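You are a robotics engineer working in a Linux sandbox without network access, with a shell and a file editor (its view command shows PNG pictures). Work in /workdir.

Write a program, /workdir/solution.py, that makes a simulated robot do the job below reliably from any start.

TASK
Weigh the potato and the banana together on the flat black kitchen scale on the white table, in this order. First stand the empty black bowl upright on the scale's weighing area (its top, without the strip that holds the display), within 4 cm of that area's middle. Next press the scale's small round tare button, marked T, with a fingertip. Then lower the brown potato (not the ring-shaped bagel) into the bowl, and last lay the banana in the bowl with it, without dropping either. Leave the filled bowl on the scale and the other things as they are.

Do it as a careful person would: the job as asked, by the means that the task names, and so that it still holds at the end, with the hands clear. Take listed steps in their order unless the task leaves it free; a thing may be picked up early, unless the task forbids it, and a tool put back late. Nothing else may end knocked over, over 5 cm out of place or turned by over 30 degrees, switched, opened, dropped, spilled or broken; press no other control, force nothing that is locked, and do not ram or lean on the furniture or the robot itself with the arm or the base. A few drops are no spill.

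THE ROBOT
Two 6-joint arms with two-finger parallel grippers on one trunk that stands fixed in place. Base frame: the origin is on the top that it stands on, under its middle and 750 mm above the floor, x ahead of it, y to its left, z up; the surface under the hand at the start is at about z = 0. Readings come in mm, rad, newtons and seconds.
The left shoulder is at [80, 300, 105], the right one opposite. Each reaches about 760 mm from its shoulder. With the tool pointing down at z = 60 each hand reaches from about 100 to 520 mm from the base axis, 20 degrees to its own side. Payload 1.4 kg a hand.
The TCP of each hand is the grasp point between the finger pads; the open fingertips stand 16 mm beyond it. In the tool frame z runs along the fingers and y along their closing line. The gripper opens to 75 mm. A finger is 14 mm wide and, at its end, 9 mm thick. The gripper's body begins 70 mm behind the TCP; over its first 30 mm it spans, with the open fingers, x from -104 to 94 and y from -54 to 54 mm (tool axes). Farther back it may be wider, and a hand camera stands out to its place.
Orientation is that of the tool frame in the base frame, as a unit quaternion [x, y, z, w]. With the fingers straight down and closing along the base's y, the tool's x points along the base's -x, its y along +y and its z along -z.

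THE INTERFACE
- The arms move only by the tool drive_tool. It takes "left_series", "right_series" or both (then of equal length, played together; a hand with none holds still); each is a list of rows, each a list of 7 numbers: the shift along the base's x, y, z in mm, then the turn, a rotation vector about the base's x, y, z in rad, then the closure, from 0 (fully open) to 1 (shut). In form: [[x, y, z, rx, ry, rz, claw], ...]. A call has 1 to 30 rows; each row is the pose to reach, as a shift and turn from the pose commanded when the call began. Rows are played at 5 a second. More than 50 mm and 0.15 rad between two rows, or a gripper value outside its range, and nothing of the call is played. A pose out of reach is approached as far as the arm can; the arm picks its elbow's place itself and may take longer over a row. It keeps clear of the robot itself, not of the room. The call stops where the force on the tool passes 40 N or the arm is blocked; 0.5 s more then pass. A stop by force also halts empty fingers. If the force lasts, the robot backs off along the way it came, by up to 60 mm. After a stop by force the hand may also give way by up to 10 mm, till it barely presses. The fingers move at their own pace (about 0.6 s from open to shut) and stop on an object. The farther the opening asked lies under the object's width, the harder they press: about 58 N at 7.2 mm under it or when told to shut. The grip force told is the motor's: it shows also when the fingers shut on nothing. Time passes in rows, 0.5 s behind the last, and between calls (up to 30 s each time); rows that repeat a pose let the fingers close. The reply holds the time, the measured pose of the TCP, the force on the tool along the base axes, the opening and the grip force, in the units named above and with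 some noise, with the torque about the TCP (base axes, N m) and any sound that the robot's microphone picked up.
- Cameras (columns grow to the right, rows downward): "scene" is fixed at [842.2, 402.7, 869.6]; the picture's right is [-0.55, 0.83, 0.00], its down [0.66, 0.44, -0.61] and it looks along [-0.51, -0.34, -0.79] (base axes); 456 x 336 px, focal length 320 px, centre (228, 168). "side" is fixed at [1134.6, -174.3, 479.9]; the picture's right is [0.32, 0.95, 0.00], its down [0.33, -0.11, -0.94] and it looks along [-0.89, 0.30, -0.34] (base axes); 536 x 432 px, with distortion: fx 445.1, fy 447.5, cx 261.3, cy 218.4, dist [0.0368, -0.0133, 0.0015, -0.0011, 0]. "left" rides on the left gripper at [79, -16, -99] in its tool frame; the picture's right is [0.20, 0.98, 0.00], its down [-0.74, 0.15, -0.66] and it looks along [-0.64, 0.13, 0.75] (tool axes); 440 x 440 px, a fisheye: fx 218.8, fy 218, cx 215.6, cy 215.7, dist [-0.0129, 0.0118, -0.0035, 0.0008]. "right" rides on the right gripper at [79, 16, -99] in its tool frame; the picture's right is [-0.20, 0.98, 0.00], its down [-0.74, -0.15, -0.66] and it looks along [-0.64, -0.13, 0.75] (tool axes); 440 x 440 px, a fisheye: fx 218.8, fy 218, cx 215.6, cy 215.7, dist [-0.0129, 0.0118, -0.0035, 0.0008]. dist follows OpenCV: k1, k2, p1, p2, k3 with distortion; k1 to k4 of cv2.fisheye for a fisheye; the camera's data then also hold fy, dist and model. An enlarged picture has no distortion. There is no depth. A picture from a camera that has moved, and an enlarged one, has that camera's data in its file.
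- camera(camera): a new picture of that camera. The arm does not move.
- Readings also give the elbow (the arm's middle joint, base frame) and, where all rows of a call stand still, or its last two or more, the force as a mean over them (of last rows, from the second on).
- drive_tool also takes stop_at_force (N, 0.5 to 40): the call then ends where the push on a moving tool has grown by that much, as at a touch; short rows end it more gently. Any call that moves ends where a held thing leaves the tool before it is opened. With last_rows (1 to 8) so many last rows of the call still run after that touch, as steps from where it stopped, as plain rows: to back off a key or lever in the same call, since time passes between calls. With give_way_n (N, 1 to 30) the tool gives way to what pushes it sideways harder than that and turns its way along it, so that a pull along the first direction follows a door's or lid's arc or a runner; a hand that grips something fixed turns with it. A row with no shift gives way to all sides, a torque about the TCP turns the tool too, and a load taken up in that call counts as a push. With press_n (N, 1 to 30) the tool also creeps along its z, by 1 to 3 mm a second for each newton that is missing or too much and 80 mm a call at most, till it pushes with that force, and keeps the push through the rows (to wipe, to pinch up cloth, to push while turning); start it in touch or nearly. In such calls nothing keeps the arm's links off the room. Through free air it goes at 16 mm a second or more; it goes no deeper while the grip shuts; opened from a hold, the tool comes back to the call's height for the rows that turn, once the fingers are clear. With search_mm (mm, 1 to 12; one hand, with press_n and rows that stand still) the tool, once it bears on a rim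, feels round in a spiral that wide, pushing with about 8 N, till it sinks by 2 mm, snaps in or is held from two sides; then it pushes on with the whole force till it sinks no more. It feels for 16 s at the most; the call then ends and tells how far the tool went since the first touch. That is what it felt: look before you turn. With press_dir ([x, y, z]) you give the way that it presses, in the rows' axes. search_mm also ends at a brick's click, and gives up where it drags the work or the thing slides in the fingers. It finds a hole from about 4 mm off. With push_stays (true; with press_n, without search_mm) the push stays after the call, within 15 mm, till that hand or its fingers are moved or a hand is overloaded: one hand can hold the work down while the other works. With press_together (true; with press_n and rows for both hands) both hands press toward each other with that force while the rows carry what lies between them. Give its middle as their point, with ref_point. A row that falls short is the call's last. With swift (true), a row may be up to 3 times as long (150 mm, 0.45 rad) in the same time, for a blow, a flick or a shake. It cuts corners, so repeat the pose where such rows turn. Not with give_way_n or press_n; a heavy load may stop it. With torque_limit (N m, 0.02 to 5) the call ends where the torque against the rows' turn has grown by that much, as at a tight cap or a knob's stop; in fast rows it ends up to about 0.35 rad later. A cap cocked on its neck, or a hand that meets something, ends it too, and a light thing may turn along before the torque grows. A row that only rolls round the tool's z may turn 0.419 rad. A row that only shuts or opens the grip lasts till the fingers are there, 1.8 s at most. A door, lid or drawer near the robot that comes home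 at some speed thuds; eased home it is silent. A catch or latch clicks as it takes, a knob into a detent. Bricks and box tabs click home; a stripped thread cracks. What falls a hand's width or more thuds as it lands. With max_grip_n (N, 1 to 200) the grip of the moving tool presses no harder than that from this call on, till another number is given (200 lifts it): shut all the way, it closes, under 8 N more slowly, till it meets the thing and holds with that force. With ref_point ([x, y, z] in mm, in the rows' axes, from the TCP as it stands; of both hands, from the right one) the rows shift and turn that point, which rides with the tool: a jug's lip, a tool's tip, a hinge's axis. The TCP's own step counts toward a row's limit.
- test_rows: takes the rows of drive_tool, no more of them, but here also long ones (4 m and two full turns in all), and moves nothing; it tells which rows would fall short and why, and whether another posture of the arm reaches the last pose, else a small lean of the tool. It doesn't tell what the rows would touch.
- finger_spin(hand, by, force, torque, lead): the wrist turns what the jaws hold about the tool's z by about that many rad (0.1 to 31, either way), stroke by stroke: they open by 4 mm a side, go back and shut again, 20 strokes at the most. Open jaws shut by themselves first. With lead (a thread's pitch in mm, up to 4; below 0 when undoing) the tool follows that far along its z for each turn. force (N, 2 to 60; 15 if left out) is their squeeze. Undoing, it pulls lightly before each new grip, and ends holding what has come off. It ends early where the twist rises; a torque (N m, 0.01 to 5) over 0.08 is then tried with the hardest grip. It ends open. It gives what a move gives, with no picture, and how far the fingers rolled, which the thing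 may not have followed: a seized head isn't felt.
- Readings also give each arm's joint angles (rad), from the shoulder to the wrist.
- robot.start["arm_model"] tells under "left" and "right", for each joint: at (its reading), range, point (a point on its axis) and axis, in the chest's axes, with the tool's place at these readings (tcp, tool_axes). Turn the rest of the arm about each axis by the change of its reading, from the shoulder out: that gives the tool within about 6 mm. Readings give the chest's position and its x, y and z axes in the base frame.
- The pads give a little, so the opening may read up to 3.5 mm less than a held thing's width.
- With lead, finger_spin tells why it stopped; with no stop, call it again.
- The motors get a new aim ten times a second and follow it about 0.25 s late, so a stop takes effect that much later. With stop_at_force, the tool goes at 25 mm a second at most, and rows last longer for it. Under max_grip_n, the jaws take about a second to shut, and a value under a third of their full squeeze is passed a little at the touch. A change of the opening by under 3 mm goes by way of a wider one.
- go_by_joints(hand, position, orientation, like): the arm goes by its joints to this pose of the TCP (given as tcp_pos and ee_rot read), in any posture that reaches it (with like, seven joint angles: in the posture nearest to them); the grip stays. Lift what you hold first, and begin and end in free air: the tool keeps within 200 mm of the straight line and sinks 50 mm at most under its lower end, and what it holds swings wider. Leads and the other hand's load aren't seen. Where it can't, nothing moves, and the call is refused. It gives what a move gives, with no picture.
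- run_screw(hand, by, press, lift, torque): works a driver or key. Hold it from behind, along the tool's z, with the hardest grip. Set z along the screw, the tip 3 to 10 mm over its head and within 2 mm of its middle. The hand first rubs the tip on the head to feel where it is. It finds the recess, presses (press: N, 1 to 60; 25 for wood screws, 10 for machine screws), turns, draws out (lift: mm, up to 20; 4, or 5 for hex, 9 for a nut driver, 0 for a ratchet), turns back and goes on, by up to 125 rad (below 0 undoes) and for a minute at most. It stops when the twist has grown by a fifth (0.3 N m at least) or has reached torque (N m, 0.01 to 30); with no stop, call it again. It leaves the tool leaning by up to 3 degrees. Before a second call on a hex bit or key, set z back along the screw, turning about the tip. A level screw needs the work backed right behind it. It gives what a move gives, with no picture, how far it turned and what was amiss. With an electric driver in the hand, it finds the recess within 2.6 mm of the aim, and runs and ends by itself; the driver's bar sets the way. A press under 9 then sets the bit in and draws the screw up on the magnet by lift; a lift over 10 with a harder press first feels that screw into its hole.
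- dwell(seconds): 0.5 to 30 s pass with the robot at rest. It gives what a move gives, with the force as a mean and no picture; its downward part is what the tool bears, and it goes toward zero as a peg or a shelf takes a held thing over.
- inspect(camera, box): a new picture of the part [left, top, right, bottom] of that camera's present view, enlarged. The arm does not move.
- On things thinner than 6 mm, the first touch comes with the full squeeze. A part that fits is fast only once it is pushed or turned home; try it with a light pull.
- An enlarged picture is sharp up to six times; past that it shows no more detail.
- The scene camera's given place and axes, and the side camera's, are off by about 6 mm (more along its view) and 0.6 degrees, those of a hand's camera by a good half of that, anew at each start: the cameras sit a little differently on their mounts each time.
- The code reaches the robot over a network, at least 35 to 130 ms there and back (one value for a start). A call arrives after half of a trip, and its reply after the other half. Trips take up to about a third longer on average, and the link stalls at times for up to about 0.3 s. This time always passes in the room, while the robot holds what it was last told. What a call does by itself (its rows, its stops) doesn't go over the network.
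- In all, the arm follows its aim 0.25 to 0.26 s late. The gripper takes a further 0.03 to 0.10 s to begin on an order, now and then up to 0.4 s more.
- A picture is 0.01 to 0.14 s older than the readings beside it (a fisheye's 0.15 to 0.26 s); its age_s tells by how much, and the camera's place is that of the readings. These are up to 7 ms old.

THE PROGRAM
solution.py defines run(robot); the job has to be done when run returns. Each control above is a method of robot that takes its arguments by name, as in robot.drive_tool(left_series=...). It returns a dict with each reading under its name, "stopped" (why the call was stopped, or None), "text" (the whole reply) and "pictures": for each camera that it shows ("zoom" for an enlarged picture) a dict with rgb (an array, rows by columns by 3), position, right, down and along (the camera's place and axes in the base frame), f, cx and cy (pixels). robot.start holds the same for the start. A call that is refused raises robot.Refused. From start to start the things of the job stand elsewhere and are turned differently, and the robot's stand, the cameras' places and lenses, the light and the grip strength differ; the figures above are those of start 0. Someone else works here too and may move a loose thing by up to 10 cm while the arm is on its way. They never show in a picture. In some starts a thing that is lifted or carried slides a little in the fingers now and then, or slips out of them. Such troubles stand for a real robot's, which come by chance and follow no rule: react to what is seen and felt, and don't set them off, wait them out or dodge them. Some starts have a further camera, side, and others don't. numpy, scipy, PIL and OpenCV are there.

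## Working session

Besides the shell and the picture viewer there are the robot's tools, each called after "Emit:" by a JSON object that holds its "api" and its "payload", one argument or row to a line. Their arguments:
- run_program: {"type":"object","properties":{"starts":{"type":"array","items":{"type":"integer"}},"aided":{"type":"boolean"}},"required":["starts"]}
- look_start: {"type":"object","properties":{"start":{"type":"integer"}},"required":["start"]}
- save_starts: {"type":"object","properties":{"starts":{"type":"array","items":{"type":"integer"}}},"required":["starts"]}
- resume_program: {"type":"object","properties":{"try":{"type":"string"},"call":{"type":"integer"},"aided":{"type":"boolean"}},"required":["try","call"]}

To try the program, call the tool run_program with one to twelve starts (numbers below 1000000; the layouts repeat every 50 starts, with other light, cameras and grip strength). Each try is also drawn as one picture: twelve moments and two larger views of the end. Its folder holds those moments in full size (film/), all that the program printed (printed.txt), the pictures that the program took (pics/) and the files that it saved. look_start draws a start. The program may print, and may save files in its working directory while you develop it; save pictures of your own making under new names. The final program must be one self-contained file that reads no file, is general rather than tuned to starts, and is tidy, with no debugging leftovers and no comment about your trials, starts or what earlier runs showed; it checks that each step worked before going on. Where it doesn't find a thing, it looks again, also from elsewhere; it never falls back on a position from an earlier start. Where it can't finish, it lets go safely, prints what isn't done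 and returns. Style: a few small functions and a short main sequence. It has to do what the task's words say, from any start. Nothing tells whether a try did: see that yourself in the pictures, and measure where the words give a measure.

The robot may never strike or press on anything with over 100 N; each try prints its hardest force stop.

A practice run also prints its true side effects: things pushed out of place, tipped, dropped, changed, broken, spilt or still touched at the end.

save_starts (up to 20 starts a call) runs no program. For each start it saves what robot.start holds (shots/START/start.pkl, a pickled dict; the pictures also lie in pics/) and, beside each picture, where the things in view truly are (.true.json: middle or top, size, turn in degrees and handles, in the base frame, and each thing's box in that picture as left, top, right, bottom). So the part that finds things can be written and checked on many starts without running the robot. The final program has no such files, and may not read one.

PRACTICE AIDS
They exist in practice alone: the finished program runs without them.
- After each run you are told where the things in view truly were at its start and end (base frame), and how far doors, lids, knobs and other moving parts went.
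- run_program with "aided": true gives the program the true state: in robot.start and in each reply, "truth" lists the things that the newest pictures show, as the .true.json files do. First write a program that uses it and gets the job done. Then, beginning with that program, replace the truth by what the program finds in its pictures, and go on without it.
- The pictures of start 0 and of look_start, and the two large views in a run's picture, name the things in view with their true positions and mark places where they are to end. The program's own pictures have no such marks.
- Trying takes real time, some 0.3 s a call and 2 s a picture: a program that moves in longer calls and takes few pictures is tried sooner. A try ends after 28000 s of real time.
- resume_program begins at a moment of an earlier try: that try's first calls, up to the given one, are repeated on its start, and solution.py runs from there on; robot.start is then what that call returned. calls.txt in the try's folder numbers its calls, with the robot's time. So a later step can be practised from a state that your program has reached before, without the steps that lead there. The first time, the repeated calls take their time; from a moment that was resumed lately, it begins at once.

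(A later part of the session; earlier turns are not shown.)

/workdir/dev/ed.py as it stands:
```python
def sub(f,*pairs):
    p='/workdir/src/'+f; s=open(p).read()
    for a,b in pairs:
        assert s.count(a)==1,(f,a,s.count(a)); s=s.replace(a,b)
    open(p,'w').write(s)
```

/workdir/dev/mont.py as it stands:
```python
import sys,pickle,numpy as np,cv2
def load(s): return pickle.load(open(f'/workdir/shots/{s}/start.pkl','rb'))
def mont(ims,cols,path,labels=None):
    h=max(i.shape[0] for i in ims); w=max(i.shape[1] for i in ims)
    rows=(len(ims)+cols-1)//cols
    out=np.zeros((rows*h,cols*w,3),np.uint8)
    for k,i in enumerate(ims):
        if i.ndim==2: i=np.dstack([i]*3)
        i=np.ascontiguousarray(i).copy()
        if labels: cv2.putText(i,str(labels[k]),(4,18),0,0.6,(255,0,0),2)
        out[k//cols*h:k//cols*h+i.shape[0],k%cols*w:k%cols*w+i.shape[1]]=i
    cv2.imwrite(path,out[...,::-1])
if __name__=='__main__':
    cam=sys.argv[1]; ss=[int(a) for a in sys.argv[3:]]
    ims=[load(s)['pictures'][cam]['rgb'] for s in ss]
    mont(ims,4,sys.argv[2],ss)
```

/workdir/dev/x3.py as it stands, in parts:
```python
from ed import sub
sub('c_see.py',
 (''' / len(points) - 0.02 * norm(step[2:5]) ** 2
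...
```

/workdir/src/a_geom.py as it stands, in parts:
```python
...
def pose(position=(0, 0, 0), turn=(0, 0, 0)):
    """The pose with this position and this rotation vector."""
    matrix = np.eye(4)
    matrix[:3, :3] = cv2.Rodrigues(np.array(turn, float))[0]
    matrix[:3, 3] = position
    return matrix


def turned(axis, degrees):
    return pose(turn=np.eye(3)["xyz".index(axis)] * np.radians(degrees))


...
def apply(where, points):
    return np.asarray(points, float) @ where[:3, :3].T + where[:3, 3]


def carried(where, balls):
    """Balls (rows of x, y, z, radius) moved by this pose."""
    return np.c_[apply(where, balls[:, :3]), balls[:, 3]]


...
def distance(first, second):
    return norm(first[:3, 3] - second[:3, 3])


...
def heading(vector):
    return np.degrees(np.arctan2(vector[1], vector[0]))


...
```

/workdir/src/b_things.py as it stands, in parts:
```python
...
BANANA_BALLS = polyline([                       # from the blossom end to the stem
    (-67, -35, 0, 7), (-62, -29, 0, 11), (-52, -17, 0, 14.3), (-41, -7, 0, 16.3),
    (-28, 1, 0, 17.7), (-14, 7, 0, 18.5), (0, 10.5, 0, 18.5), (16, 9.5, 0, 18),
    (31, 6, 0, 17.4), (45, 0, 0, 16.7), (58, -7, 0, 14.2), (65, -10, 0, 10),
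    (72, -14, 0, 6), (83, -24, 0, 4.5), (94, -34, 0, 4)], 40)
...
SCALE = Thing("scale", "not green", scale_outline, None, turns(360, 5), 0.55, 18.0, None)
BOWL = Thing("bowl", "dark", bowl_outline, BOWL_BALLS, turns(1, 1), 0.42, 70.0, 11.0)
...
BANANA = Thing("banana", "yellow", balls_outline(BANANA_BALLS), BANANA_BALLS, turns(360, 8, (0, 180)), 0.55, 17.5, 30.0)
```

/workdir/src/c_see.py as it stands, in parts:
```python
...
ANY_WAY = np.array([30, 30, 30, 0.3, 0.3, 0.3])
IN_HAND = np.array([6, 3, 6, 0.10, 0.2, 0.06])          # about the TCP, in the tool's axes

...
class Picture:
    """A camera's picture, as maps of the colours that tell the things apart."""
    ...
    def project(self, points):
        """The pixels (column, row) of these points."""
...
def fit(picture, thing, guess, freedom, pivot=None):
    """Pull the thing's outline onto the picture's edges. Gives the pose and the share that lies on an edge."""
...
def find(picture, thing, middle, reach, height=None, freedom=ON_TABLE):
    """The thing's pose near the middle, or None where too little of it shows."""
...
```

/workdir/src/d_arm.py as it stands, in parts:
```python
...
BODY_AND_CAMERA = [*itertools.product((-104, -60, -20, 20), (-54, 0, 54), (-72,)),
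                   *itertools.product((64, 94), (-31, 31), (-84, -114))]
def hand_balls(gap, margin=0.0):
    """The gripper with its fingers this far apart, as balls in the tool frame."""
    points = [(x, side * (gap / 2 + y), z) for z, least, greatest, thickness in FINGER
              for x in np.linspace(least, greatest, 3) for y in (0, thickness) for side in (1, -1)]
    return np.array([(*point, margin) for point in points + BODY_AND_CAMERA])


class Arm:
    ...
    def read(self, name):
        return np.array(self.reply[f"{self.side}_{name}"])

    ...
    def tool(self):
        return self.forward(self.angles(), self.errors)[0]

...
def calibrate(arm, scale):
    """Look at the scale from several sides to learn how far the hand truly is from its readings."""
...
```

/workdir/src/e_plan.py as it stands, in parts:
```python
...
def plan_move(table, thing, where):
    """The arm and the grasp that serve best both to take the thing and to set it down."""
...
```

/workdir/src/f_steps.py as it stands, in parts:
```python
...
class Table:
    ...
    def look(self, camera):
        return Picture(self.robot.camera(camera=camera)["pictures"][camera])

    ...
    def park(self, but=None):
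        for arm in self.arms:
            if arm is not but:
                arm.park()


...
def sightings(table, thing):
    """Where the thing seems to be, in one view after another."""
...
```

```bash
cd /workdir; cat src/d_arm.py src/e_plan.py
```

```text
# ---------------------------------------------------------------- the arms

JOINTS = [0, 1, 3, 4, 5, 6]     # the readings list a seventh joint that does not move
OPEN = 75.0
SQUEEZE = 25.0                  # N
CLEAR = 102.0                   # the height above which a hand passes everything on the table
FINGERS_DOWN = turned("y", 180)
FINGER = np.linspace((16, -6, 6, 7), (-64, -104, 20, 31), 11)   # sections: z, least and greatest x, thickness
BODY_AND_CAMERA = [*itertools.product((-104, -60, -20, 20), (-54, 0, 54), (-72,)),
                   *itertools.product((64, 94), (-31, 31), (-84, -114))]


def hand_balls(gap, margin=0.0):
    """The gripper with its fingers this far apart, as balls in the tool frame."""
    points = [(x, side * (gap / 2 + y), z) for z, least, greatest, thickness in FINGER
              for x in np.linspace(least, greatest, 3) for y in (0, thickness) for side in (1, -1)]
    return np.array([(*point, margin) for point in points + BODY_AND_CAMERA])


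class Arm:
    """One arm. Its poses are true ones: the readings, less the errors that calibrate finds."""

    def __init__(self, robot, side):
        self.robot, self.side, self.reply = robot, side, robot.start
        model, chest = robot.start["arm_model"][side], np.array(robot.start["chest position"])
        self.rest, self.limits, self.axes, self.pivots = (
            np.array(model[key])[JOINTS] for key in ("at", "range", "axis", "point"))
        self.pivots += chest
        self.limits[2, 0] = 0.42        # the elbow stays bent
        self.rest_tool = pose(chest + model["tcp"], Rotation.from_matrix(np.transpose(model["tool_axes"])).as_rotvec())
        self.mount = inv(self.read_tool()) @ Picture(robot.start["pictures"][side]).pose
        self.errors = np.zeros(8)       # of the six joints, and of the foot in x and y
        self.gap = OPEN
        self.load = np.zeros((0, 4))    # the balls of what it holds, in the tool frame
        self.taken_at = None

    def read(self, name):
        return np.array(self.reply[f"{self.side}_{name}"])

    def read_tool(self):
        return pose(self.read("tcp_pos"), Rotation.from_quat(self.read("ee_rot")).as_rotvec())

    def angles(self):
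        return self.read("joint angles")[JOINTS]

    def forward(self, angles, errors):
        """The tool's pose at these joint readings, and how it changes with each."""
        frame, lines = pose((*errors[6:], 0)), []
        for axis, pivot, angle in zip(self.axes, self.pivots, angles + errors[:6] - self.rest):
            lines.append((frame[:3, :3] @ axis, apply(frame, pivot)))
            joint = pose(turn=axis * angle)
            joint[:3, 3] = pivot - joint[:3, :3] @ pivot
            frame = frame @ joint
        tool = frame @ self.rest_tool
        axes, pivots = np.swapaxes(lines, 0, 1)
        return tool, np.c_[np.cross(axes, tool[:3, 3] - pivots), axes].T

    def tool(self):
        return self.forward(self.angles(), self.errors)[0]

    def bearing(self, point):
        return heading(np.asarray(point)[:2] - self.pivots[0, :2])

    def solve(self, goal):
        """The joint readings that give this pose, and how far (rad) they stay from the arm's limits."""
        bearing, weight = self.bearing(goal[:3, 3]), np.array([1, 1, 1, 200, 200, 200])
        roll = (bearing - heading(-goal[:3, 0]) + 180) % 360 - 180
        angles = np.array([np.radians(bearing) * self.axes[0, 2], 0.43, 1.3, 1.2, np.pi / 2,
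                           -np.radians(roll) * self.axes[5, 2]])
        for _ in range(16):
            tool, slopes = self.forward(angles, self.errors)
            miss, slopes = difference(goal, tool) * weight, slopes * weight[:, None]
            if norm(miss) < 0.1:
                return angles, min(np.min(angles - self.limits[:, 0]), np.min(self.limits[:, 1] - angles))
            step = np.linalg.solve(slopes.T @ slopes + 20 * np.eye(6), slopes.T @ miss)
            angles += step * min(1, 0.6 / abs(step).max())
        return angles, -1.0

    def strain(self, goal):
        """A cost for nearing the joints' limits, the arm's own foot or the trunk; infinite out of reach."""
        margin = self.solve(goal)[1]
        hand = apply(goal, BODY_AND_CAMERA)[:, :2]
        room = min(norm(hand - self.pivots[0, :2], axis=1).min() - 30, norm(hand, axis=1).min())
        return np.inf if margin < 0.06 else 80 * max(0, 0.25 - margin) + max(0, 80 - room)

    def leaned(self, goal, degrees):
        """The pose with the fingers swung away from the arm's foot."""
        axis = apply(turned("z", self.bearing(goal[:3, 3])), (0, -np.radians(degrees), 0))
        return nudged(goal, np.r_[0, 0, 0, axis])

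    def above(self, goal, floor):
        """The pose, raised till hand and load are over this height, and leaned as little as the arm needs."""
        for degrees in range(0, 64, 4):
            where = self.leaned(goal, degrees)
            where = raised(where, max(0, floor - bottom(carried(where, np.r_[hand_balls(self.gap), self.load]))))
            if self.solve(where)[1] > 0.08:
                return where
        raise Trouble(f"the {self.side} arm does not reach {goal[:3, 3].round()}")

    def hovering(self, point, roll=0.0):
        return self.above(pose(point) @ turned("z", self.bearing(point) + roll) @ FINGERS_DOWN, 0)

    def path(self, first, goal, pace):
        """The readings on the way from these joint readings to the goal: straight, or in a level arc if the hand turns."""
        last, start = self.solve(goal)[0], self.forward(first, self.errors)[0]
        straight = norm(difference(goal, start)[3:]) < 0.25 and distance(goal, start) < 150

        def waypoint(part):
            true, read = (self.forward(first + part * (last - first), e)[0] for e in (self.errors, np.zeros(8)))
            off_line = start[:3, 3] + part * (goal[:3, 3] - start[:3, 3]) - true[:3, 3]
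            read[:3, 3] += off_line if straight else (0, 0, max(0, off_line[2]))
            return read

        turn = sum(norm(difference(waypoint(p + 0.2), waypoint(p))[3:]) for p in np.arange(0, 1, 0.2))
        count = 1 + int(max(distance(goal, start) / pace, turn / (pace / 280)))
        return [waypoint(part) for part in np.arange(count + 1) / count]

    def rows(self, path):
        rows = [[*map(float, difference(where, path[0])), 1 - self.gap / OPEN] for where in path[1:]]
        return {f"{self.side}_series": rows}

    def passes(self, goals):
        """Whether the robot can take the hand through these poses without meeting itself."""
        path, angles = [self.read_tool()], self.angles()
        for goal in goals:
            path += self.path(angles, goal, 200)[1:]
            angles = self.solve(goal)[0]
        text = self.robot.test_rows(**self.rows(path[:31]))["text"]
        note("passes", self.side, len(path), text[:150])
        return "would fall short" not in text

    def go(self, goal, pace=30.0, **options):
        """Move the hand to the goal, pace mm a row; with stop_at_force, only as far as a touch."""
        path = self.path(self.angles(), goal, pace)
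        path.append(path[-1])
        for start in range(0, len(path) - 1, 20):
            self.reply = self.robot.drive_tool(**self.rows(path[start:start + 21]), **options)
            if len(self.load) and self.read("opening") < 2:
                self.load = self.load[:0]
                raise Trouble(f"the {self.side} hand has lost its load")
            if self.reply["stopped"]:
                if "stop_at_force" in options:
                    return
                raise Trouble(self.reply["stopped"])
        if distance(goal, self.tool()) > 20:
            raise Trouble(f"the {self.side} hand did not get to {goal[:3, 3].round()}")

    def settle(self, goal, pace=20.0):
        """Go there, and make up for what the soft joints leave."""
        for _ in range(3):
            self.go(goal, pace)
            if distance(goal, self.tool()) < 1.5:
                break

    def lower(self, goal, force=10.0):
        """Ease the hand to the goal or against what comes first. Friction can pass for a touch, so it tries on."""
        for _ in range(3):
            before = self.tool()
            self.go(goal, 5.0, stop_at_force=force)
            if min(distance(self.tool(), goal), distance(self.tool(), before)) < 2:
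                break
        note("lower", difference(goal, self.tool())[:3], self.read("contact_force"))

    def travel(self, goal, floor=CLEAR):
        """Go up, across and down."""
        for waypoint in (self.above(self.tool(), floor), self.above(goal, floor), goal):
            if norm(difference(waypoint, self.tool()) * [1, 1, 1, 200, 200, 200]) > 6:
                self.go(waypoint, 20.0 if len(self.load) else 30.0)

    def grip(self, gap):
        self.gap = min(gap, OPEN)
        self.reply = self.robot.drive_tool(**self.rows([np.eye(4)] * 5), max_grip_n=SQUEEZE)

    def release(self, room):
        """Open by this much, and draw the fingers back."""
        self.load = self.load[:0]
        self.grip(self.read("opening") + room)
        self.go(self.above(self.tool() @ pose((0, 0, -30)), 0), 8.0)
        self.travel(self.above(self.tool(), CLEAR + 20))
        self.grip(OPEN)

    def park(self):
        foot = self.pivots[0]
        home = self.hovering((foot[0] + 205, foot[1] + 145 * np.sign(foot[1]), 150))
        if distance(home, self.tool()) > 30:
            self.travel(home, CLEAR + 25)

    def look(self):
        picture = Picture(self.robot.camera(camera=self.side)["pictures"][self.side])
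        picture.pose = self.tool() @ self.mount
        return picture


# ---------------------------------------------------------------- calibration

def fingertips(arm, pictures):
    """The open fingers' tips in the tool frame and their pixels in these pictures, as far as they stand out."""
    light, found = np.max([picture.light for picture in pictures], axis=0), []
    offsets = np.arange(-20, 20, 0.25)
    for side in (1, -1):
        corner = np.array([5.9, side * (OPEN / 2 + 2), 15.5])
        expected = pictures[0].project(apply(pictures[0].pose @ inv(arm.mount), corner))
        window = pictures[0].sample(light, expected + np.dstack(np.meshgrid(offsets, offsets)))
        dark = window < np.percentile(window, [3, 70]) @ [0.55, 0.45]
        labels = cv2.connectedComponents(dark.astype(np.uint8))[1]
        rows, columns = np.nonzero(labels == np.bincount(labels[-1], minlength=2)[1:].argmax() + 1)
        if len(rows) and rows.min() > 8 and np.ptp(columns[rows < rows.min() + 24]) < 48:
            found.append((corner, expected + [offsets[columns[rows <= rows.min() + 4]].mean(), offsets[rows.min()]]))
    return found


def solve_errors(arm, scale, views, tips):
    """Find the joints' errors and the camera's true seat. Views are (angles, picture, the scale's pose in it)."""
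    corners = np.array([(x, y, 0) for x in (-100, 100) for y in (-80, 80)])
    spread = np.r_[0.017, [0.03] * 5, 9, 9, [3.5] * 3, [0.005] * 3]

    def misses(trial):
        errors, seat = np.split(trial * spread, [8])
        mount, rows = nudged(arm.mount, seat), [trial]
        for angles, picture, seen in views:
            camera = arm.forward(angles, errors)[0] @ mount
            rows.append(0.5 * (apply(camera @ inv(picture.pose) @ seen, corners) - apply(scale, corners)))
        rows += [2 * (picture.project(apply(picture.pose @ inv(mount), tip)) - pixel) for tip, pixel in tips]
        return np.concatenate([row.ravel() for row in rows])

    solution = least_squares(misses, np.zeros(14), loss="soft_l1", f_scale=3)
    errors, seat = np.split(solution.x * spread, [8])
    return errors, nudged(arm.mount, seat), np.sqrt(np.mean(solution.fun[14:] ** 2))


def calibrate(arm, scale):
    """Look at the scale from several sides to learn how far the hand truly is from its readings."""
    pictures, views, bearing = [arm.look()], [], arm.bearing(scale[:3, 3])
    for roll in (-55, 0, 55, 28, -28):
        arm.travel(arm.hovering(apply(pose(scale[:3, 3]) @ turned("z", bearing + roll), (45, 0, 95)), roll), 90)
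        pictures.append(arm.look())
        seen = find(pictures[-1], SCALE, scale[:3, 3], 60, freedom=ANY_WAY)
        if seen is not None and norm(difference(seen, scale)[3:]) < 0.25:
            views.append((arm.angles(), pictures[-1], seen))
        if len(views) >= 3:
            errors, mount, miss = solve_errors(arm, scale, views, fingertips(arm, pictures))
            note("calib", arm.side, len(fingertips(arm, pictures)), miss, np.degrees(errors[:6]), errors[6:], mount[:3, 3])
            if miss < 2:
                arm.errors, arm.mount = errors, mount
                return
    raise Trouble(f"the {arm.side} hand does not find the scale")


# ---------------------------------------------------------------- planning

BACK = pose((0, 0, -65))                                # from a grasp to where the hand looks before it
RIM_PINCH = pose((78, 0, -2)) @ turned("y", 33) @ pose((0, 0, -14))     # the outer finger bears on the lip and on the wall
BANANA_WAIST = pose((28, 6.7, 0)) @ turned("z", -15)
# The banana is longer than the bowl is wide: its blossom end goes down beside the potato, its stem over the rim.
BANANA_BED = pose((25, 23, 0)) @ turned("z", -40) @ turned("y", -28) @ turned("x", 23)
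BOWL_SPOT = PAN_MIDDLE + (-6, -4, 0)                    # leaves more room at the button
LET_GO = 7.0                                            # how far the fingers open inside the bowl

Plan = namedtuple("Plan", "arm grasp drop_off")


def cheapest(options, extra):
    """Of the (cost, item) options, the cheapest when extra(item, allowance) adds a (cost, result)."""
    best = (np.inf, None)
    for cost, item in sorted(options, key=lambda option: option[0]):
        if cost >= best[0]:
            break
        more, result = extra(item, best[0] - cost)
        if cost + more < best[0]:
            best = (cost + more, result)
    return best


def overlap(table, balls):
    """How far these balls must rise to be clear of the bowl on the scale and the potato in it."""
    balls = carried(inv(table.bowl), balls)
    gaps = [norm(balls[:, None, :2], axis=2) - BOWL_INSIDE[:, 0]]
    under = np.c_[BOWL_INSIDE[:, 1], np.zeros(len(BOWL_INSIDE))]
    if table.potato is not None:
        potato = carried(inv(table.bowl) @ table.potato, POTATO_BALLS)
        gaps.append(norm(balls[:, None, :2] - potato[:, :2], axis=2))
        under = np.r_[under, potato[:, 2:]]
    square = (balls[:, 3:] + under[:, 1]) ** 2 - np.hstack(gaps) ** 2
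    return np.max(np.where(square > 0, under[:, 0] + np.sqrt(abs(square)) - balls[:, 2:3], -np.inf))


def room_beside_bowl(table, tool, gap):
    """How far the hand stays from the bowl on the scale."""
    if table.bowl is None:
        return np.inf
    x, y, z = apply(inv(table.bowl) @ tool, hand_balls(gap)[:, :3]).T
    return np.hypot(np.maximum(np.hypot(x, y) - BOWL_RADIUS, 0), np.maximum(z, 0)).min()


def grasps(table, thing, where):
    """Tool poses that take the thing, each with a cost."""
    if thing is BOWL:
        for side, roll, lean in itertools.product(range(0, 360, 15), (90, -90), (0, -15, 15)):
            pinch = where @ turned("z", side) @ RIM_PINCH @ turned("z", roll)
            yield abs(lean) / 3, pinch @ turned("y", lean) @ FINGERS_DOWN
        return
    waist = where @ BANANA_WAIST if thing is BANANA else where
    for roll, lean, tilt in itertools.product((0, 180), (12, 0, -12, -22, -32), (0, -10, 10, -20, 20)):
        grasp = pose(waist[:3, 3]) @ turned("z", heading(waist[:3, 0]) + roll)
        grasp = grasp @ turned("y", lean) @ turned("x", tilt) @ FINGERS_DOWN
        too_low = where[2, 3] - thing.height + 4 - bottom(carried(grasp, hand_balls(OPEN)))
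        grasp = grasp @ pose((0, 0, min(-3, too_low / grasp[2, 2])))
        room = min(room_beside_bowl(table, tool, OPEN) for tool in (grasp, grasp @ BACK))
        yield abs(lean) / 6 + abs(tilt) + 3 * max(0, 18 - room), grasp


def beds(table, thing, flipped):
    """Poses in which a fruit may go into the bowl, whatever their height."""
    if thing is POTATO:
        return [table.bowl @ pose(part * table.aside) @ turned("z", heading(table.aside) + yaw)
                for part in (0, 0.5, 1) for yaw in (90, 65, 115, -90, -65, -115)]
    bed = np.diag([1, -1, 1, 1]) @ BANANA_BED @ np.diag([1, 1, -1, 1]) if flipped else BANANA_BED
    return [table.bowl @ turned("z", turn) @ bed for turn in range(0, 360, 12)]


def resting(table, thing, hold, tool):
    """The tool's pose at the height where the fruit comes to rest in the bowl, with a cost for how it lies."""
    fruit = carried(tool @ inv(hold), thing.balls)
    hand = carried(tool, hand_balls(thing.width + LET_GO, 4.0 if thing is POTATO else 2.0))
    touch, near, knock = (overlap(table, balls) for balls in (fruit, fruit + (0, 0, 0, 2.5), hand))
    where = inv(table.bowl) @ tool @ inv(hold)
    cost = where[2, 3] + max(near, knock) + 2 * max(0, knock - touch)
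    if thing is POTATO:
        cost += 40 + norm(where[:2, 3] - table.aside[:2]) / 2 + 10 * norm(where[2, :2])
    return cost + 12 * (thing is BANANA), raised(tool, max(touch, knock))


def best_drop_off(table, thing, arm, hold):
    """The least cost, and the tool's pose, for setting the thing down. hold is the tool's pose in the thing's frame."""
    if thing is BOWL:
        spot = raised(pose(apply(table.scale, BOWL_SPOT)), BOWL.height)
        options = [(abs(yaw) / 15, spot @ turned("z", yaw) @ hold) for yaw in range(-180, 180, 15)]
    else:
        options = [resting(table, thing, hold, arm.leaned(bed @ hold, lean))
                   for bed in beds(table, thing, hold[2, 2] > 0) for lean in (0, 10, 22)]
    return cheapest(options, lambda tool, _: (arm.strain(tool) + arm.strain(raised(tool, 20)), tool))


def nestled(table, fruit, arm, hold, drop_off):
    """The drop-off, shifted and turned a little so that the fruit gets deeper and the fingers have more room."""
    def option(step):
        cost, tool = resting(table, fruit, hold, nudged(drop_off, np.insert(step, 2, 0) * [1, 1, 0, 0.02, 0.02, 0.02]))
        return cost + norm(step) / 10 + min(arm.strain(tool), 1e3), tool

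    options = {"initial_simplex": 4 * np.eye(6, 5, -1), "maxfev": 200}
    return option(minimize(lambda step: option(step)[0], np.zeros(5), method="Nelder-Mead", options=options).x)[1]


def plan_move(table, thing, where):
    """The arm and the grasp that serve best both to take the thing and to set it down."""
    def finish(item, allowance):
        arm, grasp = item
        cost, drop_off = best_drop_off(table, thing, arm, inv(where) @ grasp)
        if cost >= allowance:
            return np.inf, None
        route = [arm.above(grasp, CLEAR), grasp, arm.above(grasp, CLEAR), arm.above(drop_off, CLEAR), drop_off]
        return (cost, Plan(arm, grasp, drop_off)) if arm.passes(route) else (np.inf, None)

    options = [(cost + arm.strain(grasp) + norm(grasp[:2, 3] - arm.pivots[0, :2]) / 25, (arm, grasp))
               for arm in table.arms for cost, grasp in grasps(table, thing, where)]
    cost, plan = cheapest(options, finish)
    if plan is None:
        raise Trouble(f"no arm can bring the {thing.name} from {where[:2, 3].round()} to its place")
    note("plan", thing.name, plan.arm.side, cost, plan.grasp[:3, 3], plan.grasp[:3, 2] * 57, plan.drop_off[:3, 3], plan.drop_off[:3, 2] * 57)
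    return plan


def presses(table, arm):
    """Tool poses with the shut fingers' tip on the button, each with a cost that grows near the bowl."""
    button = apply(table.scale, BUTTON_TOP)
    corners = np.array([(x, y, 16) for x in (-5, 5) for y in (-3, 3)])
    for roll, lean, tilt in itertools.product(range(-105, 120, 15), (-12, 0, 12, 24), (-24, -12, 0, 12, 24)):
        tool = turned("z", arm.bearing(button)) @ turned("y", -lean) @ turned("x", tilt)
        tool = tool @ turned("z", roll) @ FINGERS_DOWN
        tip = apply(tool, corners)
        tool[:3, 3] = button - np.r_[np.average(tip[:, :2], axis=0, weights=np.exp(-tip[:, 2])), tip[:, 2].min()]
        room = room_beside_bowl(table, tool, 0)
        if room > 6:
            yield 2 * max(0, 22 - room) + np.hypot(lean, tilt) / 3 + abs(roll) / 30, tool


def plan_press(table):
    def finish(item, allowance):
        arm, tool = item
        cost = arm.strain(tool) + arm.strain(raised(tool, 15))
        return (cost, item) if cost < allowance and arm.passes([arm.above(tool, CLEAR), tool]) else (np.inf, None)

    options = [(cost + norm(tool[:2, 3] - arm.pivots[0, :2]) / 25, (arm, tool))
               for arm in table.arms for cost, tool in presses(table, arm)]
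    cost, choice = cheapest(options, finish)
    if choice is None:
        raise Trouble("no arm gets at the tare button")
    note("press", choice[0].side, cost, choice[1][:3, 3], choice[1][:3, 2] * 57, heading(-choice[1][:3, 0]))
    return choice
```

```bash
cd /workdir; cat src/f_steps.py; cat dev/harness.py dev/build.sh dev/ed.py
```

```text
# ---------------------------------------------------------------- finding and checking

ATTEMPTS = 4


class Table:
    """The robot, and what it knows of the things on the table."""

    def __init__(self, robot):
        self.robot = robot
        self.arms = [Arm(robot, side) for side in ("left", "right")]
        self.scale = None
        self.bowl = self.potato = None      # their poses, once they are on the scale
        self.aside = np.zeros(3)            # how the potato is to lie off the bowl's middle

    def look(self, camera):
        return Picture(self.robot.camera(camera=camera)["pictures"][camera])

    def ground(self, point):
        x, y, _ = apply(inv(self.scale), point)
        return SCALE.height if abs(x) < 110 and abs(y) < 85 else 0.0

    def park(self, but=None):
        for arm in self.arms:
            if arm is not but:
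                arm.park()


def views_of_table(table):
    """Pictures from the fixed cameras, then from the hands."""
    for camera in ("scene", "scene", "side"):
        if camera in table.robot.start["pictures"]:
            table.park()
            yield table.look(camera)
    for (x, y), arm in itertools.product([(400, 130), (420, 330), (270, 380), (270, 140), (330, 500)], table.arms):
        table.park(but=arm)
        arm.travel(arm.hovering((x, y * np.sign(arm.pivots[0, 1]), 160)))
        yield arm.look()


def sightings(table, thing):
    """Where the thing seems to be, in one view after another."""
    for picture in views_of_table(table):
        where = find(picture, thing, (330, 0), 560)
        if where is not None:
            yield where
    raise Trouble(f"the {thing.name} is not found")


def follow_bowl(table, picture):
    """Take the bowl's place on the scale anew from this picture, and with it the potato's. Gives whether it shows."""
    seen = find(picture, BOWL, apply(table.scale, PAN_MIDDLE), 60, SCALE.height + BOWL.height)
    if seen is not None:
        if table.potato is not None:
            table.potato = seen @ inv(table.bowl) @ table.potato
        table.bowl = seen
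    return seen is not None


def look_into_bowl(table):
    """A picture that shows the bowl from above, if it stands near the middle of the weighing area."""
    arm, middle = min(table.arms, key=lambda arm: distance(arm.tool(), table.scale)), apply(table.scale, PAN_MIDDLE)
    table.park(but=arm)
    for roll in (0, 50, -50):
        arm.travel(arm.hovering(middle + (0, 0, 135), roll))
        picture = arm.look()
        if follow_bowl(table, picture):
            note("bowl off", norm(table.bowl[:2, 3] - middle[:2]))
            return picture if norm(table.bowl[:2, 3] - middle[:2]) < 34 else None
    return None


def shows_in_bowl(table, picture, fruit):
    """Whether enough of the fruit's colour shows within the rim."""
    disc = np.concatenate([circle(radius, 0, 3 * radius) for radius in range(2, 72, 2)])
    area = 4 * np.nansum(picture.sample(picture.maps[fruit.colour], picture.project(apply(table.bowl, disc))))
    note("area", fruit.name, area)
    return area > 700


# ---------------------------------------------------------------- handling

def approach(table, thing):
    """Bring a hand to just before the thing, following it if it is moved. Gives the plan and the thing's pose."""
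    for where in sightings(table, thing):
        for _ in range(ATTEMPTS):
            where = raised(where, table.ground(where[:3, 3]) + thing.height - where[2, 3])
            plan = plan_move(table, thing, where)
            table.park(but=plan.arm)
            plan.arm.travel(plan.arm.above(plan.grasp @ BACK, 0))
            seen = find(plan.arm.look(), thing, where[:3, 3], 130, where[2, 3], NEAR_TABLE if thing is BOWL else ON_TABLE)
            if seen is None:
                break
            if thing is POTATO and seen[:3, 0] @ where[:3, 0] < 0:
                seen = seen @ turned("z", 180)
            note("seen", difference(seen, where)[:3], np.degrees(difference(seen, where)[3:]))
            if distance(seen, where) < 18 and norm(difference(seen, where)[3:]) < 0.25:
                return plan._replace(grasp=seen @ inv(where) @ plan.grasp), seen
            where = seen


def pick_up(table, thing):
    """Take the thing. Gives the arm that has it, and the tool's pose in the thing's frame."""
    (arm, grasp, _), where = approach(table, thing)
    arm.grip(thing.width + 35)
    arm.settle(arm.above(grasp @ pose((0, 0, -38)), 0))
    arm.lower(grasp, 15.0)
    arm.grip(0)
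    note("gripped", arm.read("opening"), arm.read("grip_force"))
    if abs(arm.read("opening") - thing.width) > 8 or distance(arm.tool(), grasp) > 10:
        raise Trouble(f"the grip on the {thing.name} is not good")
    arm.taken_at = arm.tool()
    hold = inv(where) @ arm.taken_at
    arm.load = carried(inv(hold), thing.balls)
    arm.go(arm.above(arm.taken_at, where[2, 3] - thing.height + 30), 10.0)
    return arm, hold


def measure_hold(arm, picture, thing, hold):
    """How the thing sits in the fingers by this picture."""
    freedom = IN_HAND * np.repeat([1, thing is not POTATO], 3)
    seen, share = fit(picture, thing, arm.tool() @ inv(hold), freedom, arm.tool())
    change = difference(inv(arm.tool()) @ seen, inv(hold))
    note("in hand", share, change[:3], np.degrees(change[3:]), arm.read("opening"))
    if share > 0.3:
        hold = inv(seen) @ arm.tool()
        arm.load = carried(inv(hold), thing.balls)
    return hold


def carry(table, thing, arm, hold):
    """Take the thing to just over its place, minding how it sits in the hand and where the bowl stands."""
    floor = 52.0 if thing is BOWL else CLEAR
    for arrived in (False, True):
        if thing is not BOWL:
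            picture = arm.look()
            hold = measure_hold(arm, picture, thing, hold)
            if arrived:
                follow_bowl(table, picture)
        drop_off = best_drop_off(table, thing, arm, hold)[1]
        if drop_off is None:
            raise Trouble(f"the {thing.name} sits too badly in the hand")
        if thing is not BOWL:
            drop_off = nestled(table, thing, arm, hold, drop_off)
        arm.travel(arm.above(drop_off, floor), floor)
    return drop_off, hold


def bring(table, thing):
    """Take the thing, lower it at its place till it rests, and let go."""
    arm, hold = pick_up(table, thing)
    drop_off, hold = carry(table, thing, arm, hold)
    arm.settle(arm.above(raised(drop_off, 22), 0), 12.0)
    arm.lower(raised(drop_off, -2))
    note("placed", thing.name, (arm.tool() @ inv(hold))[:3, 3])
    if thing is POTATO:
        table.potato = arm.tool() @ inv(hold)
    arm.release(30 if thing is BOWL else LET_GO)


def recover(table):
    """Put back what a hand still holds, and open the hands."""
    for _, arm in itertools.product(range(ATTEMPTS), table.arms):
        with suppress(Trouble, table.robot.Refused):
            if len(arm.load):
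                arm.travel(arm.above(raised(arm.taken_at, 15), 0))
                arm.lower(arm.taken_at)
            if arm.gap < OPEN:
                arm.release(20)


def attempts(table, action, *arguments):
    """Do the action again and again, tidying up after each that goes wrong."""
    for _ in range(ATTEMPTS):
        try:
            action(table, *arguments)
        except (Trouble, table.robot.Refused) as trouble:
            print(f"{trouble}; looking again")
            recover(table)
        yield


# ---------------------------------------------------------------- the job

def find_scale(table):
    for table.scale in sightings(table, SCALE):
        with suppress(Trouble):
            for arm in table.arms:
                table.park(but=arm)
                calibrate(arm, table.scale)
            return


def place_bowl(table):
    for _ in attempts(table, bring, BOWL):
        if look_into_bowl(table):
            return
    raise Trouble("the bowl does not stand on the scale")


def press_tare(table):
    """Press till the button clicks, feeling round its place if it does not at once."""
    table.park()
    arm, press = plan_press(table)
    arm.grip(0)
    arm.travel(arm.above(raised(press, 35), 0))
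    for x, y, depth in [(0, 0, 6), (0, 0, 9), (6, 0, 9), (-6, 0, 9), (0, 6, 9), (0, -6, 9)]:
        arm.settle(pose((x, y, 12)) @ press)
        arm.go(pose((x, y, -depth)) @ press, 3.0, stop_at_force=2.0 * depth)
        clicked = "click" in arm.reply["text"]
        note("pressed", clicked, difference(arm.tool(), press)[:3], arm.read("contact_force"))
        arm.go(pose((x, y, 15)) @ press)
        if clicked:
            return arm.release(0)
    raise Trouble("the tare button does not click")


def add_fruit(table, fruit):
    for _ in attempts(table, bring, fruit):
        picture = look_into_bowl(table)
        if picture is None:
            raise Trouble("the bowl has left its place")
        if shows_in_bowl(table, picture, fruit):
            return picture
    raise Trouble(f"the {fruit.name} is not in the bowl")


def add_potato(table):
    """Put the potato a little aside, away from where the banana can best be laid."""
    banana = next(sightings(table, BANANA))
    plan = plan_move(table, BANANA, banana)
    bed = plan.drop_off @ inv(plan.grasp) @ banana
    table.aside = apply(turned("z", heading(bed[:3, 0] - bed[:3, 1])), (10, 0, 0))
    picture = add_fruit(table, POTATO)
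    seen = find(picture, POTATO, table.bowl[:3, 3], 40, table.bowl[2, 3] + BOWL_INSIDE[0, 1] + POTATO.height)
    table.potato = table.potato if seen is None else seen


def add_banana(table):
    if not shows_in_bowl(table, add_fruit(table, BANANA), POTATO):
        raise Trouble("the potato does not show beside the banana")


def run(robot):
    table = Table(robot)
    steps = [(find_scale, "find the scale"), (place_bowl, "stand the bowl on the scale"), (press_tare, "tare"),
             (add_potato, "put the potato in the bowl"), (add_banana, "lay the banana in the bowl")]
    try:
        while steps:
            steps[0][0](table)
            steps.pop(0)
        print("Done: the potato and the banana are in the tared bowl on the scale.")
    except (Trouble, robot.Refused) as trouble:
        print(f"{trouble}. Not done: {', '.join(name for _, name in steps)}.")
        recover(table)
    with suppress(Trouble, robot.Refused):
        table.park()


import pickle as _pk
np.set_printoptions(suppress=True, linewidth=200, precision=1)
_LOG, _NOTES = [], []
def note(*a):
    t = ' '.join('%.2f' % x if isinstance(x, float) else str(x) for x in a)
    _NOTES.append('[%d] ' % len(_LOG) + t)
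class _Rec:
    def __init__(s, r): s.r = r; s.start = r.start; s.Refused = r.Refused; _LOG.append(('start', {}, r.start))
    def __getattr__(s, n):
        def f(**k):
            rep = getattr(s.r, n)(**k); _LOG.append((n, k, rep))
            extra = [l for l in rep['text'].split('\n') if 'sound' in l.lower() or 'hear' in l.lower()]
            if rep.get('stopped') or extra: note('   !!', n, rep.get('stopped'), extra)
            return rep
        return f
_run = run
def run(robot):
    try: _run(_Rec(robot))
    finally:
        _pk.dump(_LOG, open('log.pkl', 'wb')); open('notes.txt', 'w').write('\n'.join(_NOTES) + '\n')
#!/bin/bash
cd /workdir; cat src/[a-y]_*.py "$@" dev/harness.py > solution.py; python3 -m py_compile solution.py
def sub(f,*pairs):
    p='/workdir/src/'+f; s=open(p).read()
    for a,b in pairs:
        assert s.count(a)==1,(f,a,s.count(a)); s=s.replace(a,b)
    open(p,'w').write(s)
```

```bash
cd /workdir/dev; cat x2.py; cat rep.py; cat lib.py; ls ../runs
```

```text
from lib import *
def hide(p,tool,gap,colour):
    pts=hand_balls(gap-2)[:-len(BODY_AND_CAMERA),:3]
    for side in (1,-1):
        px=p.project(apply(tool,pts[pts[:,1]*side>0]))
        cv2.fillConvexPoly(p.maps[colour],cv2.convexHull(px.astype(np.int32)),np.nan)
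V={'loose':[6,3,6,.1,.2,.06],'mid':[2,1,2,.02,.08,.025],'stiff':[1,.7,1,.008,.05,.015]}
for o in pickle.load(open('inhand.pkl','rb')):
    p=Picture(o['data']); p.pose=o['pose']; w=o['tool']@inv(o['hold']); hide(p,o['tool'],o['op'],'yellow')
    cm=apply(inv(o['seen'])@o['frame'],o['t0']['centre'])
    def err(f):
        b=carried(f,BANANA_BALLS); e=apply(f,cm)-apply(o['frame'],o['t']['centre'])
        return '%3.0f%3.0f%3.0f top%3.0f'%(*e,(b[:,2]+b[:,3]).max()-o['t']['top_z'])
    s=err(w)
    for k,v in V.items():
        f,sh=fit(p,BANANA,w,np.array(v),o['tool']); c=difference(inv(o['tool'])@f,inv(o['hold']))
        s+=' | %2.0f %s r%3.0f%3.0f%3.0f'%(sh*99,err(f),*np.degrees(c[3:]))
    print('%-10s'%o['d'][1:].replace('start',''),s)
from lib import *
import re
for d in sorted(glob.glob(f'/workdir/runs/{sys.argv[1]}*'),key=lambda s:int(s.split('start')[1])):
    L=pickle.load(open(d+'/log.pkl','rb')); ns=open(d+'/notes.txt').read().split('\n')
    ix=lambda key:[int(l[1:l.index(']')])-1 for l in ns if key in l]
    S={}; H=[]
    for n,k,r in L: S.update({t['name']:t for t in r.get('truth',[])}); H.append(dict(S))
    s=os.path.basename(d)
    if H[-1]:
        c=lambda i,n:np.array(H[min(i,len(H)-1)][n]['centre'])
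        pan=np.array(H[-1]['kitchen scale pan']['top'][:2]); off=lambda i:(c(i,'takeout bowl')[:2]-pan).astype(int)
        try:
            b,p,a=(ix('placed '+n)[-1] for n in('bowl','potato','banana'))
            tilt=lambda i,j:max(h['takeout bowl']['tilt'] for h in H[i:j])
            s+=f" bowl z{c(b,'takeout bowl')[2]:.0f} t{tilt(b,b+1)} {off(b+4)} t{tilt(b+4,p-3)} pot z{c(p,'potato')[2]:.0f} t{tilt(p-3,p+4)} {off(p+4)} ban z{c(a,'banana')[2]:.0f}>{c(a+1,'banana')[2]:.0f}>{c(9999,'banana')[2]:.0f} t{tilt(p+4,9999)} {off(9999)}"
        except IndexError: s+=' incomplete'
        first={}
        for h in H:
            for n,t in h.items():
                if 'centre' in t and n not in('takeout bowl','potato','banana'): first.setdefault(n,np.array(t['centre']))
        s+=''.join(f' MOVED {n} {norm(c(9999,n)-v):.0f}' for n,v in first.items() if norm(c(9999,n)-v)>2)
    sh=lambda key:[int(float(re.findall(r'\[ *(-?[\d.]+)',l[l.index(key):])[0])) for l in ns if key in l and '[]' not in l]
    print(s); print('    bowl',sh('find bowl'),'pot',sh('find potato'),'ban',sh('find banana'),'hand',[l.split()[3] for l in ns if 'in hand' in l],'tips',[l.split()[3]+'/'+l.split()[4] for l in ns if ' calib' in l])
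    for l in ns:
        if ('!!' in l and 'None [\'heard: click' not in l) or (' seen' in l and norm(np.array(l.split('[')[2].split(']')[0].split(),float))>15) or 'pressed False' in l: print('      ',l[:170])
import sys,os,time,pickle,glob; sys.path.insert(0,'/workdir/dev')
for _f in sorted(glob.glob('/workdir/src/[a-y]_*.py')): exec(compile(open(_f).read(),_f,'exec'))
from types import SimpleNamespace as NS
from mont import mont,load
np.set_printoptions(suppress=True,linewidth=200,precision=1)
def note(*a): pass
def log(d): return pickle.load(open(glob.glob(f'/workdir/runs/{d}*')[0]+'/log.pkl' if not os.path.exists(f'/workdir/runs/{d}') else f'/workdir/runs/{d}/log.pkl','rb'))
def draw(p,items,k=1,im=None):
    im=cv2.resize(p.data['rgb'],None,fx=k,fy=k,interpolation=cv2.INTER_CUBIC) if im is None else im
    for th,w,c in items:
        if w is None: continue
        pts=th.outline(apply(inv(w),p.pose[:3,3]))[0] if hasattr(th,'outline') else th
        for u,v in p.project(apply(w,pts)):
            if abs(u)<1e4 and abs(v)<1e4: cv2.circle(im,(int((u+.5)*k*16-8),int((v+.5)*k*16-8)),16,c,-1,cv2.LINE_AA,4)
    return im
def replay(d):
    """calibrated hand pictures of a run: list of NS(i,side,pic,tool,truth,opening); frame maps true -> own coordinates"""
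    c=f'/workdir/runs/{d}/looks.pkl'; L=log(d)
    ns=open(f'/workdir/runs/{d}/notes.txt').read().split('\n'); ix=lambda l:int(l[1:l.index(']')])-1
    cal={l.split()[2]:ix(l) for l in ns if ' calib ' in l}
    S=find(Picture(L[ix(ns[0])][2]['pictures']['scene']),SCALE,(330,0),560)
    arms={h:Arm(NS(start=L[0][2]),h) for h in cal}; pics={h:[] for h in cal}; out=[]; state={}
    for i,(n,k,r) in enumerate(L):
        state.update({t['name']:t for t in r.get('truth',[])})
        for h,A in arms.items():
            if h+'_series' in k and n=='drive_tool': A.reply=r
            if n=='camera' and k['camera']==h:
                p=Picture(r['pictures'][h]); p.pose=A.tool()@A.mount
                if i<=cal[h]:
                    pics[h].append((A.angles(),p))
                    if i==cal[h]:
                        V=[(q,p,find(p,SCALE,S[:3,3],60,freedom=ANY_WAY)) for q,p in pics[h][1:]]
                        A.cal=[p for q,p in pics[h]]; A.mount0=A.mount
                        A.errors,A.mount,_=solve_errors(A,S,[v for v in V if v[2] is not None],fingertips(A,A.cal))
                else: out.append(NS(i=i+1,side=h,pic=p,tool=A.tool(),truth=dict(state),opening=A.read('opening')))
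    frame=None
    if 'kitchen scale pan' in state:
        t=state['kitchen scale pan']; frame=S@pose(PAN_MIDDLE)@inv(pose(t['top'])@turned('z',t['yaw']-90))
    return NS(looks=out,frame=frame,scale=S,arms=arms,log=L,notes=ns)
003_start1
004_start1
004_start2
004_start4
004_start6
004_start7
004_start8
005_start6
006_start1
006_start3
006_start4
006_start8
007_start0
008_start1
008_start4
008_start6
008_start8
009_start1
009_start10
009_start14
009_start2
009_start3
009_start9
010_start1
010_start11
010_start17
010_start18
010_start28
010_start3
010_start8
010_start9
```

```bash
cd /workdir/dev; cat > e1.py <<'EOF'
from ed import sub
sub('c_see.py',("IN_HAND = np.array([6, 3, 6, 0.10, 0.2, 0.06])          # about the TCP, in the tool's axes",
"IN_HAND = np.array([1, 0.7, 1, 0.008, 0.05, 0.015])     # about the TCP, in the tool's axes"))
sub('f_steps.py',('''    """How the thing sits in the fingers by this picture."""
''','''    """How the thing sits in the fingers by this picture."""
    fingers = hand_balls(arm.read("opening") - 2)[:-len(BODY_AND_CAMERA), :3]
    for finger in (fingers[fingers[:, 1] > 0], fingers[fingers[:, 1] < 0]):
        pixels = picture.project(apply(arm.tool(), finger)).astype(np.int32)
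        cv2.fillConvexPoly(picture.maps[thing.colour], cv2.convexHull(pixels), np.nan)
'''))
EOF
python3 e1.py
cat > x5.py <<'EOF'
from lib import *
def hide(p,tool,gap,colour):
    pts=hand_balls(gap-2)[:-len(BODY_AND_CAMERA),:3]
    for side in (1,-1):
        px=p.project(apply(tool,pts[pts[:,1]*side>0]))
        cv2.fillConvexPoly(p.maps[colour],cv2.convexHull(px.astype(np.int32)),np.nan)
for o in pickle.load(open('inhand.pkl','rb')):
    p=Picture(o['data']); p.pose=o['pose']; w=o['tool']@inv(o['hold']); hide(p,o['tool'],o['op'],'yellow')
    cm=apply(inv(o['seen'])@o['frame'],o['t0']['centre'])
    def err(f):
        b=carried(f,BANANA_BALLS); e=apply(f,cm)-apply(o['frame'],o['t']['centre'])
        return '%3.0f%3.0f%3.0f top%3.0f'%(*e,(b[:,2]+b[:,3]).max()-o['t']['top_z'])
    s=''
    for pert in [pose(),pose((0,0,-8)),pose((8,0,0)),pose((-8,0,0)),turned('y',10),turned('y',-10)]:
        g=o['tool']@pert@inv(o['tool'])@w
        f,sh=fit(p,BANANA,g,IN_HAND,o['tool'])
        s+=' | %2.0f %s'%(sh*99,err(f))
    print('%-8s'%o['d'][1:].replace('start',''),s)
EOF
python3 x5.py
```

```text
08_4      | 59   2 -0 -4 top -3 | 55   1 -0 -4 top -3 | 57   2 -0 -4 top -3 | 57   2 -0 -4 top -3 | 59   2 -0 -4 top -3 | 57   2 -0 -4 top -3
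08_4      | 56   5  2  3 top  4 | 56   5  2  3 top  4 | 56   5  2  3 top  4 | 56   5  2  3 top  4 | 57   5  2  3 top  4 | 56   5  2  3 top  4
08_6      | 41  -0  2 -1 top  0 | 40   0  2 -2 top -1 | 42  -1  2 -1 top  0 | 41  -0  2 -1 top  0 | 42  -0  2 -1 top  0 | 40  -0  2 -1 top  0
08_6      | 39   1 -4  2 top  6 | 39   1 -4  3 top  7 | 38   1 -4  3 top  6 | 39   1 -4  2 top  5 | 40   1 -4  2 top  6 | 40   1 -4  2 top  6
08_8      | 38   0  3 -1 top -0 | 40   2  2 -3 top -3 | 41  -0  5 -0 top  0 | 42   0  3 -1 top -0 | 38   0  4 -1 top  0 | 38   0  3 -1 top -0
08_8      | 40  -2  1 -1 top  7 | 40  -2  1 -0 top  8 | 40  -2  1 -0 top  7 | 42  -2  0 -1 top  6 | 40  -2  1 -0 top  7 | 40  -2  1 -0 top  7
09_1      | 57  -1 -1 -1 top -0 | 58  -2 -1 -1 top -0 | 56  -2 -1 -2 top  0 | 56  -1 -1 -1 top -0 | 57  -1 -1 -1 top -0 | 57  -1 -1 -1 top  0
09_1      | 56  -2 -1  2 top  4 | 57  -2 -1  1 top  4 | 57  -2 -0  0 top  5 | 56  -2 -1  2 top  4 | 56  -2 -1  2 top  4 | 56  -2 -1  2 top  4
09_10     | 55  -0  0 -2 top -2 | 54  -1  0 -3 top -2 | 53  -1 -0 -2 top -1 | 54  -0  0 -2 top -2 | 55  -0  0 -2 top -2 | 53  -0  0 -3 top -1
09_10     | 56  -0 -3  4 top  3 | 57  -0 -3  4 top  3 | 56  -1 -3  4 top  3 | 55   0 -4  4 top  3 | 56  -0 -3  4 top  3 | 57   0 -3  4 top  3
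09_14     | 58  -2  0  1 top  1 | 57  -2  0  1 top  1 | 57  -3  0  0 top  1 | 58  -2  0  1 top  1 | 58  -2  0  1 top  1 | 57  -2  0  1 top  1
09_14     | 57   0 -4  3 top  4 | 56  -0 -4  3 top  5 | 56  -0 -4  2 top  4 | 57   0 -4  3 top  4 | 57   0 -4  3 top  4 | 55   0 -4  2 top  4
09_2      | 56  -1  0 -0 top  1 | 56  -1 -0 -0 top  1 | 57  -2 -0 -0 top  1 | 56  -1  0 -0 top  1 | 56  -1 -0 -0 top  1 | 56  -1 -0 -0 top  1
09_2      | 56   2 -0  3 top  3 | 56   2 -0  3 top  3 | 56   1  0  2 top  3 | 56   2 -0  4 top  3 | 56   2 -0  3 top  3 | 56   2 -0  3 top  3
09_3      | 57   1  0 -0 top  1 | 57   1 -0 -1 top  1 | 55  -1 -0 -1 top  1 | 56   0 -0 -0 top  1 | 56   1 -0 -0 top  1 | 55   1 -0 -0 top  1
09_3      | 55  -1 -1  1 top  2 | 55  -1 -1  1 top  2 | 54  -2  1 -1 top  3 | 55  -1 -1  1 top  2 | 55  -1 -1  1 top  2 | 55  -1 -1  1 top  2
09_9      | 40  -0  0 -1 top -0 | 42   1 -0 -2 top -2 | 40  -1  0 -1 top  0 | 40  -0  0 -1 top -0 | 39  -0  0 -1 top -0 | 40  -0  0 -1 top -0
09_9      | 41  -2  2  1 top  3 | 38  -3  7  6 top 12 | 41  -2  2  1 top  3 | 41  -3  1  2 top  3 | 41  -1  2  1 top  3 | 42  -1  1  1 top  3
10_1      | 58   1 -2 -2 top -1 | 59   1 -2 -2 top -2 | 57   1 -1 -2 top -1 | 55   1 -1 -2 top -1 | 59   1 -2 -2 top -1 | 58   1 -2 -2 top -1
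10_1      | 59   2 -0  2 top  4 | 60   2 -1  2 top  4 | 61   1 -0  1 top  5 | 59   2 -0  2 top  4 | 59   2 -0  2 top  4 | 59   2 -1  2 top  4
10_11     | 57   2  0 -3 top -3 | 56   2  0 -3 top -3 | 57   2 -0 -3 top -3 | 59   3 -0 -3 top -3 | 58   2 -0 -3 top -3 | 57   2 -0 -3 top -3
10_11     | 57  -2 -1 -2 top  1 | 57  -2 -1 -2 top  1 | 59  -2 -1 -3 top  1 | 58  -2 -1 -2 top  1 | 58  -2 -1 -2 top  1 | 56  -2 -1 -2 top  1
10_17     | 52   1 -1 -1 top -0 | 52   1 -1 -1 top -0 | 57  -1 -1 -1 top -0 | 55   2 -0 -1 top -0 | 52   1 -1 -1 top -0 | 52   1 -1 -1 top -0
10_17     | 54   2  3  1 top  2 | 54   1  3  1 top  2 | 59   1  3 -0 top  2 | 56   1  2  1 top  2 | 54   2  3  1 top  2 | 54   2  3  1 top  2
10_18     | 57   0 -0 -1 top -0 | 57   0 -1 -2 top -0 | 57  -2 -1 -2 top -0 | 51   1 -0 -1 top -0 | 54   0 -0 -1 top -0 | 55   0 -1 -1 top -0
10_18     | 54   3  2  2 top  2 | 55   3  2  1 top  2 | 59   1  2 -0 top  2 | 55   3  2  1 top  2 | 53   3  2  2 top  2 | 55   3  2  1 top  2
10_28     | 51   0 -1 -0 top  1 | 52   0 -1 -0 top  0 | 55  -2 -1 -1 top  0 | 49   1 -0  0 top  1 | 50   0 -1 -0 top  1 | 54  -0 -1 -0 top  1
10_28     | 55   1  4  1 top  2 | 53   1  4  1 top  3 | 59   0  4 -1 top  4 | 53   1  4  1 top  3 | 55   1  4  1 top  3 | 51   1  4  0 top  3
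10_3      | 55   1 -1 -1 top -1 | 56   1 -1 -1 top -1 | 54  -1 -1 -2 top -1 | 53   1 -1 -1 top -1 | 55   1 -1 -1 top -1 | 56   1 -1 -1 top -1
10_3      | 57  -1 -0 -2 top  2 | 57  -1 -1 -2 top  2 | 59  -2  0 -3 top  2 | 56  -1 -1 -2 top  2 | 56  -1 -1 -2 top  2 | 56  -1 -0 -2 top  2
10_8      | 43   4 -1 -5 top -5 | 42   2 -1 -3 top -3 | 44   3 -1 -4 top -4 | 43   4 -1 -5 top -5 | 41   1 -1 -2 top -2 | 40   4 -1 -5 top -5
10_8      | 41   2 -2 -1 top  4 | 40   3 -2 -2 top  2 | 43   3 -2 -2 top  2 | 41   2 -3  0 top  7 | 41   3 -3  1 top  7 | 40   3 -3  1 top  8
10_9      | 45  -1  1  0 top  0 | 50   1 -0 -2 top -2 | 51  -1  0  0 top -0 | 45  -1  1  0 top -0 | 43  -0  1  0 top -0 | 48  -1  1  0 top -0
10_9      | 49  -1 -3  1 top  5 | 38  -2 -2  3 top  8 | 52  -1 -3  1 top  5 | 49  -1 -3  1 top  4 | 48  -2 -3  2 top  5 | 49  -1 -3  1 top  4
```

```bash
cd /workdir/dev; cat > e2.py <<'EOF'
from ed import sub
sub('f_steps.py',
("    if share > 0.3:\n","    if share > 0.28:\n"),
('''def follow_bowl(table, picture):''','''def follow_scale(table):
    """Take the scale's place anew if it has been moved. Gives whether it has."""
    seen = find(table.look("scene"), SCALE, table.scale[:3, 3], 130)
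    moved = seen is not None and distance(seen, table.scale) > 10
    if moved:
        table.scale = seen
    return moved


def follow_bowl(table, picture):'''),
('''    for arrived in (False, True):
        if thing is not BOWL:
''','''    for arrived in (False, True):
        if thing is BOWL:
            follow_scale(table)
        else:
'''),
('''                calibrate(arm, table.scale)
            return
''','''                calibrate(arm, table.scale)
            table.park()
            if not follow_scale(table):
                return
'''),
('''    banana = next(sightings(table, BANANA))
    plan = plan_move(table, BANANA, banana)
    bed = plan.drop_off @ inv(plan.grasp) @ banana
    table.aside = apply(turned("z", heading(bed[:3, 0] - bed[:3, 1])), (10, 0, 0))
''','''    with suppress(Trouble):
        banana = next(sightings(table, BANANA))
        plan = plan_move(table, BANANA, banana)
        bed = plan.drop_off @ inv(plan.grasp) @ banana
        table.aside = apply(turned("z", heading(bed[:3, 0] - bed[:3, 1])), (10, 0, 0))
'''))
EOF
python3 e2.py; ./build.sh; grep -n "side" ../start0/pics/000_side.json | head -3; cat ../start0/pics/000_side.json | head -40
```

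```text
{"position": [1134.6, -174.3, 479.9], "right": [0.32, 0.9474, 0.0], "down": [0.3267, -0.1103, -0.9387], "along": [-0.8893, 0.3004, -0.3449], "f": 445.1, "cx": 261.3, "cy": 218.4, "fy": 447.5, "dist": [0.0368, -0.0133, 0.0015, -0.0011, 0], "model": "radial", "age_s": 0.054}
```

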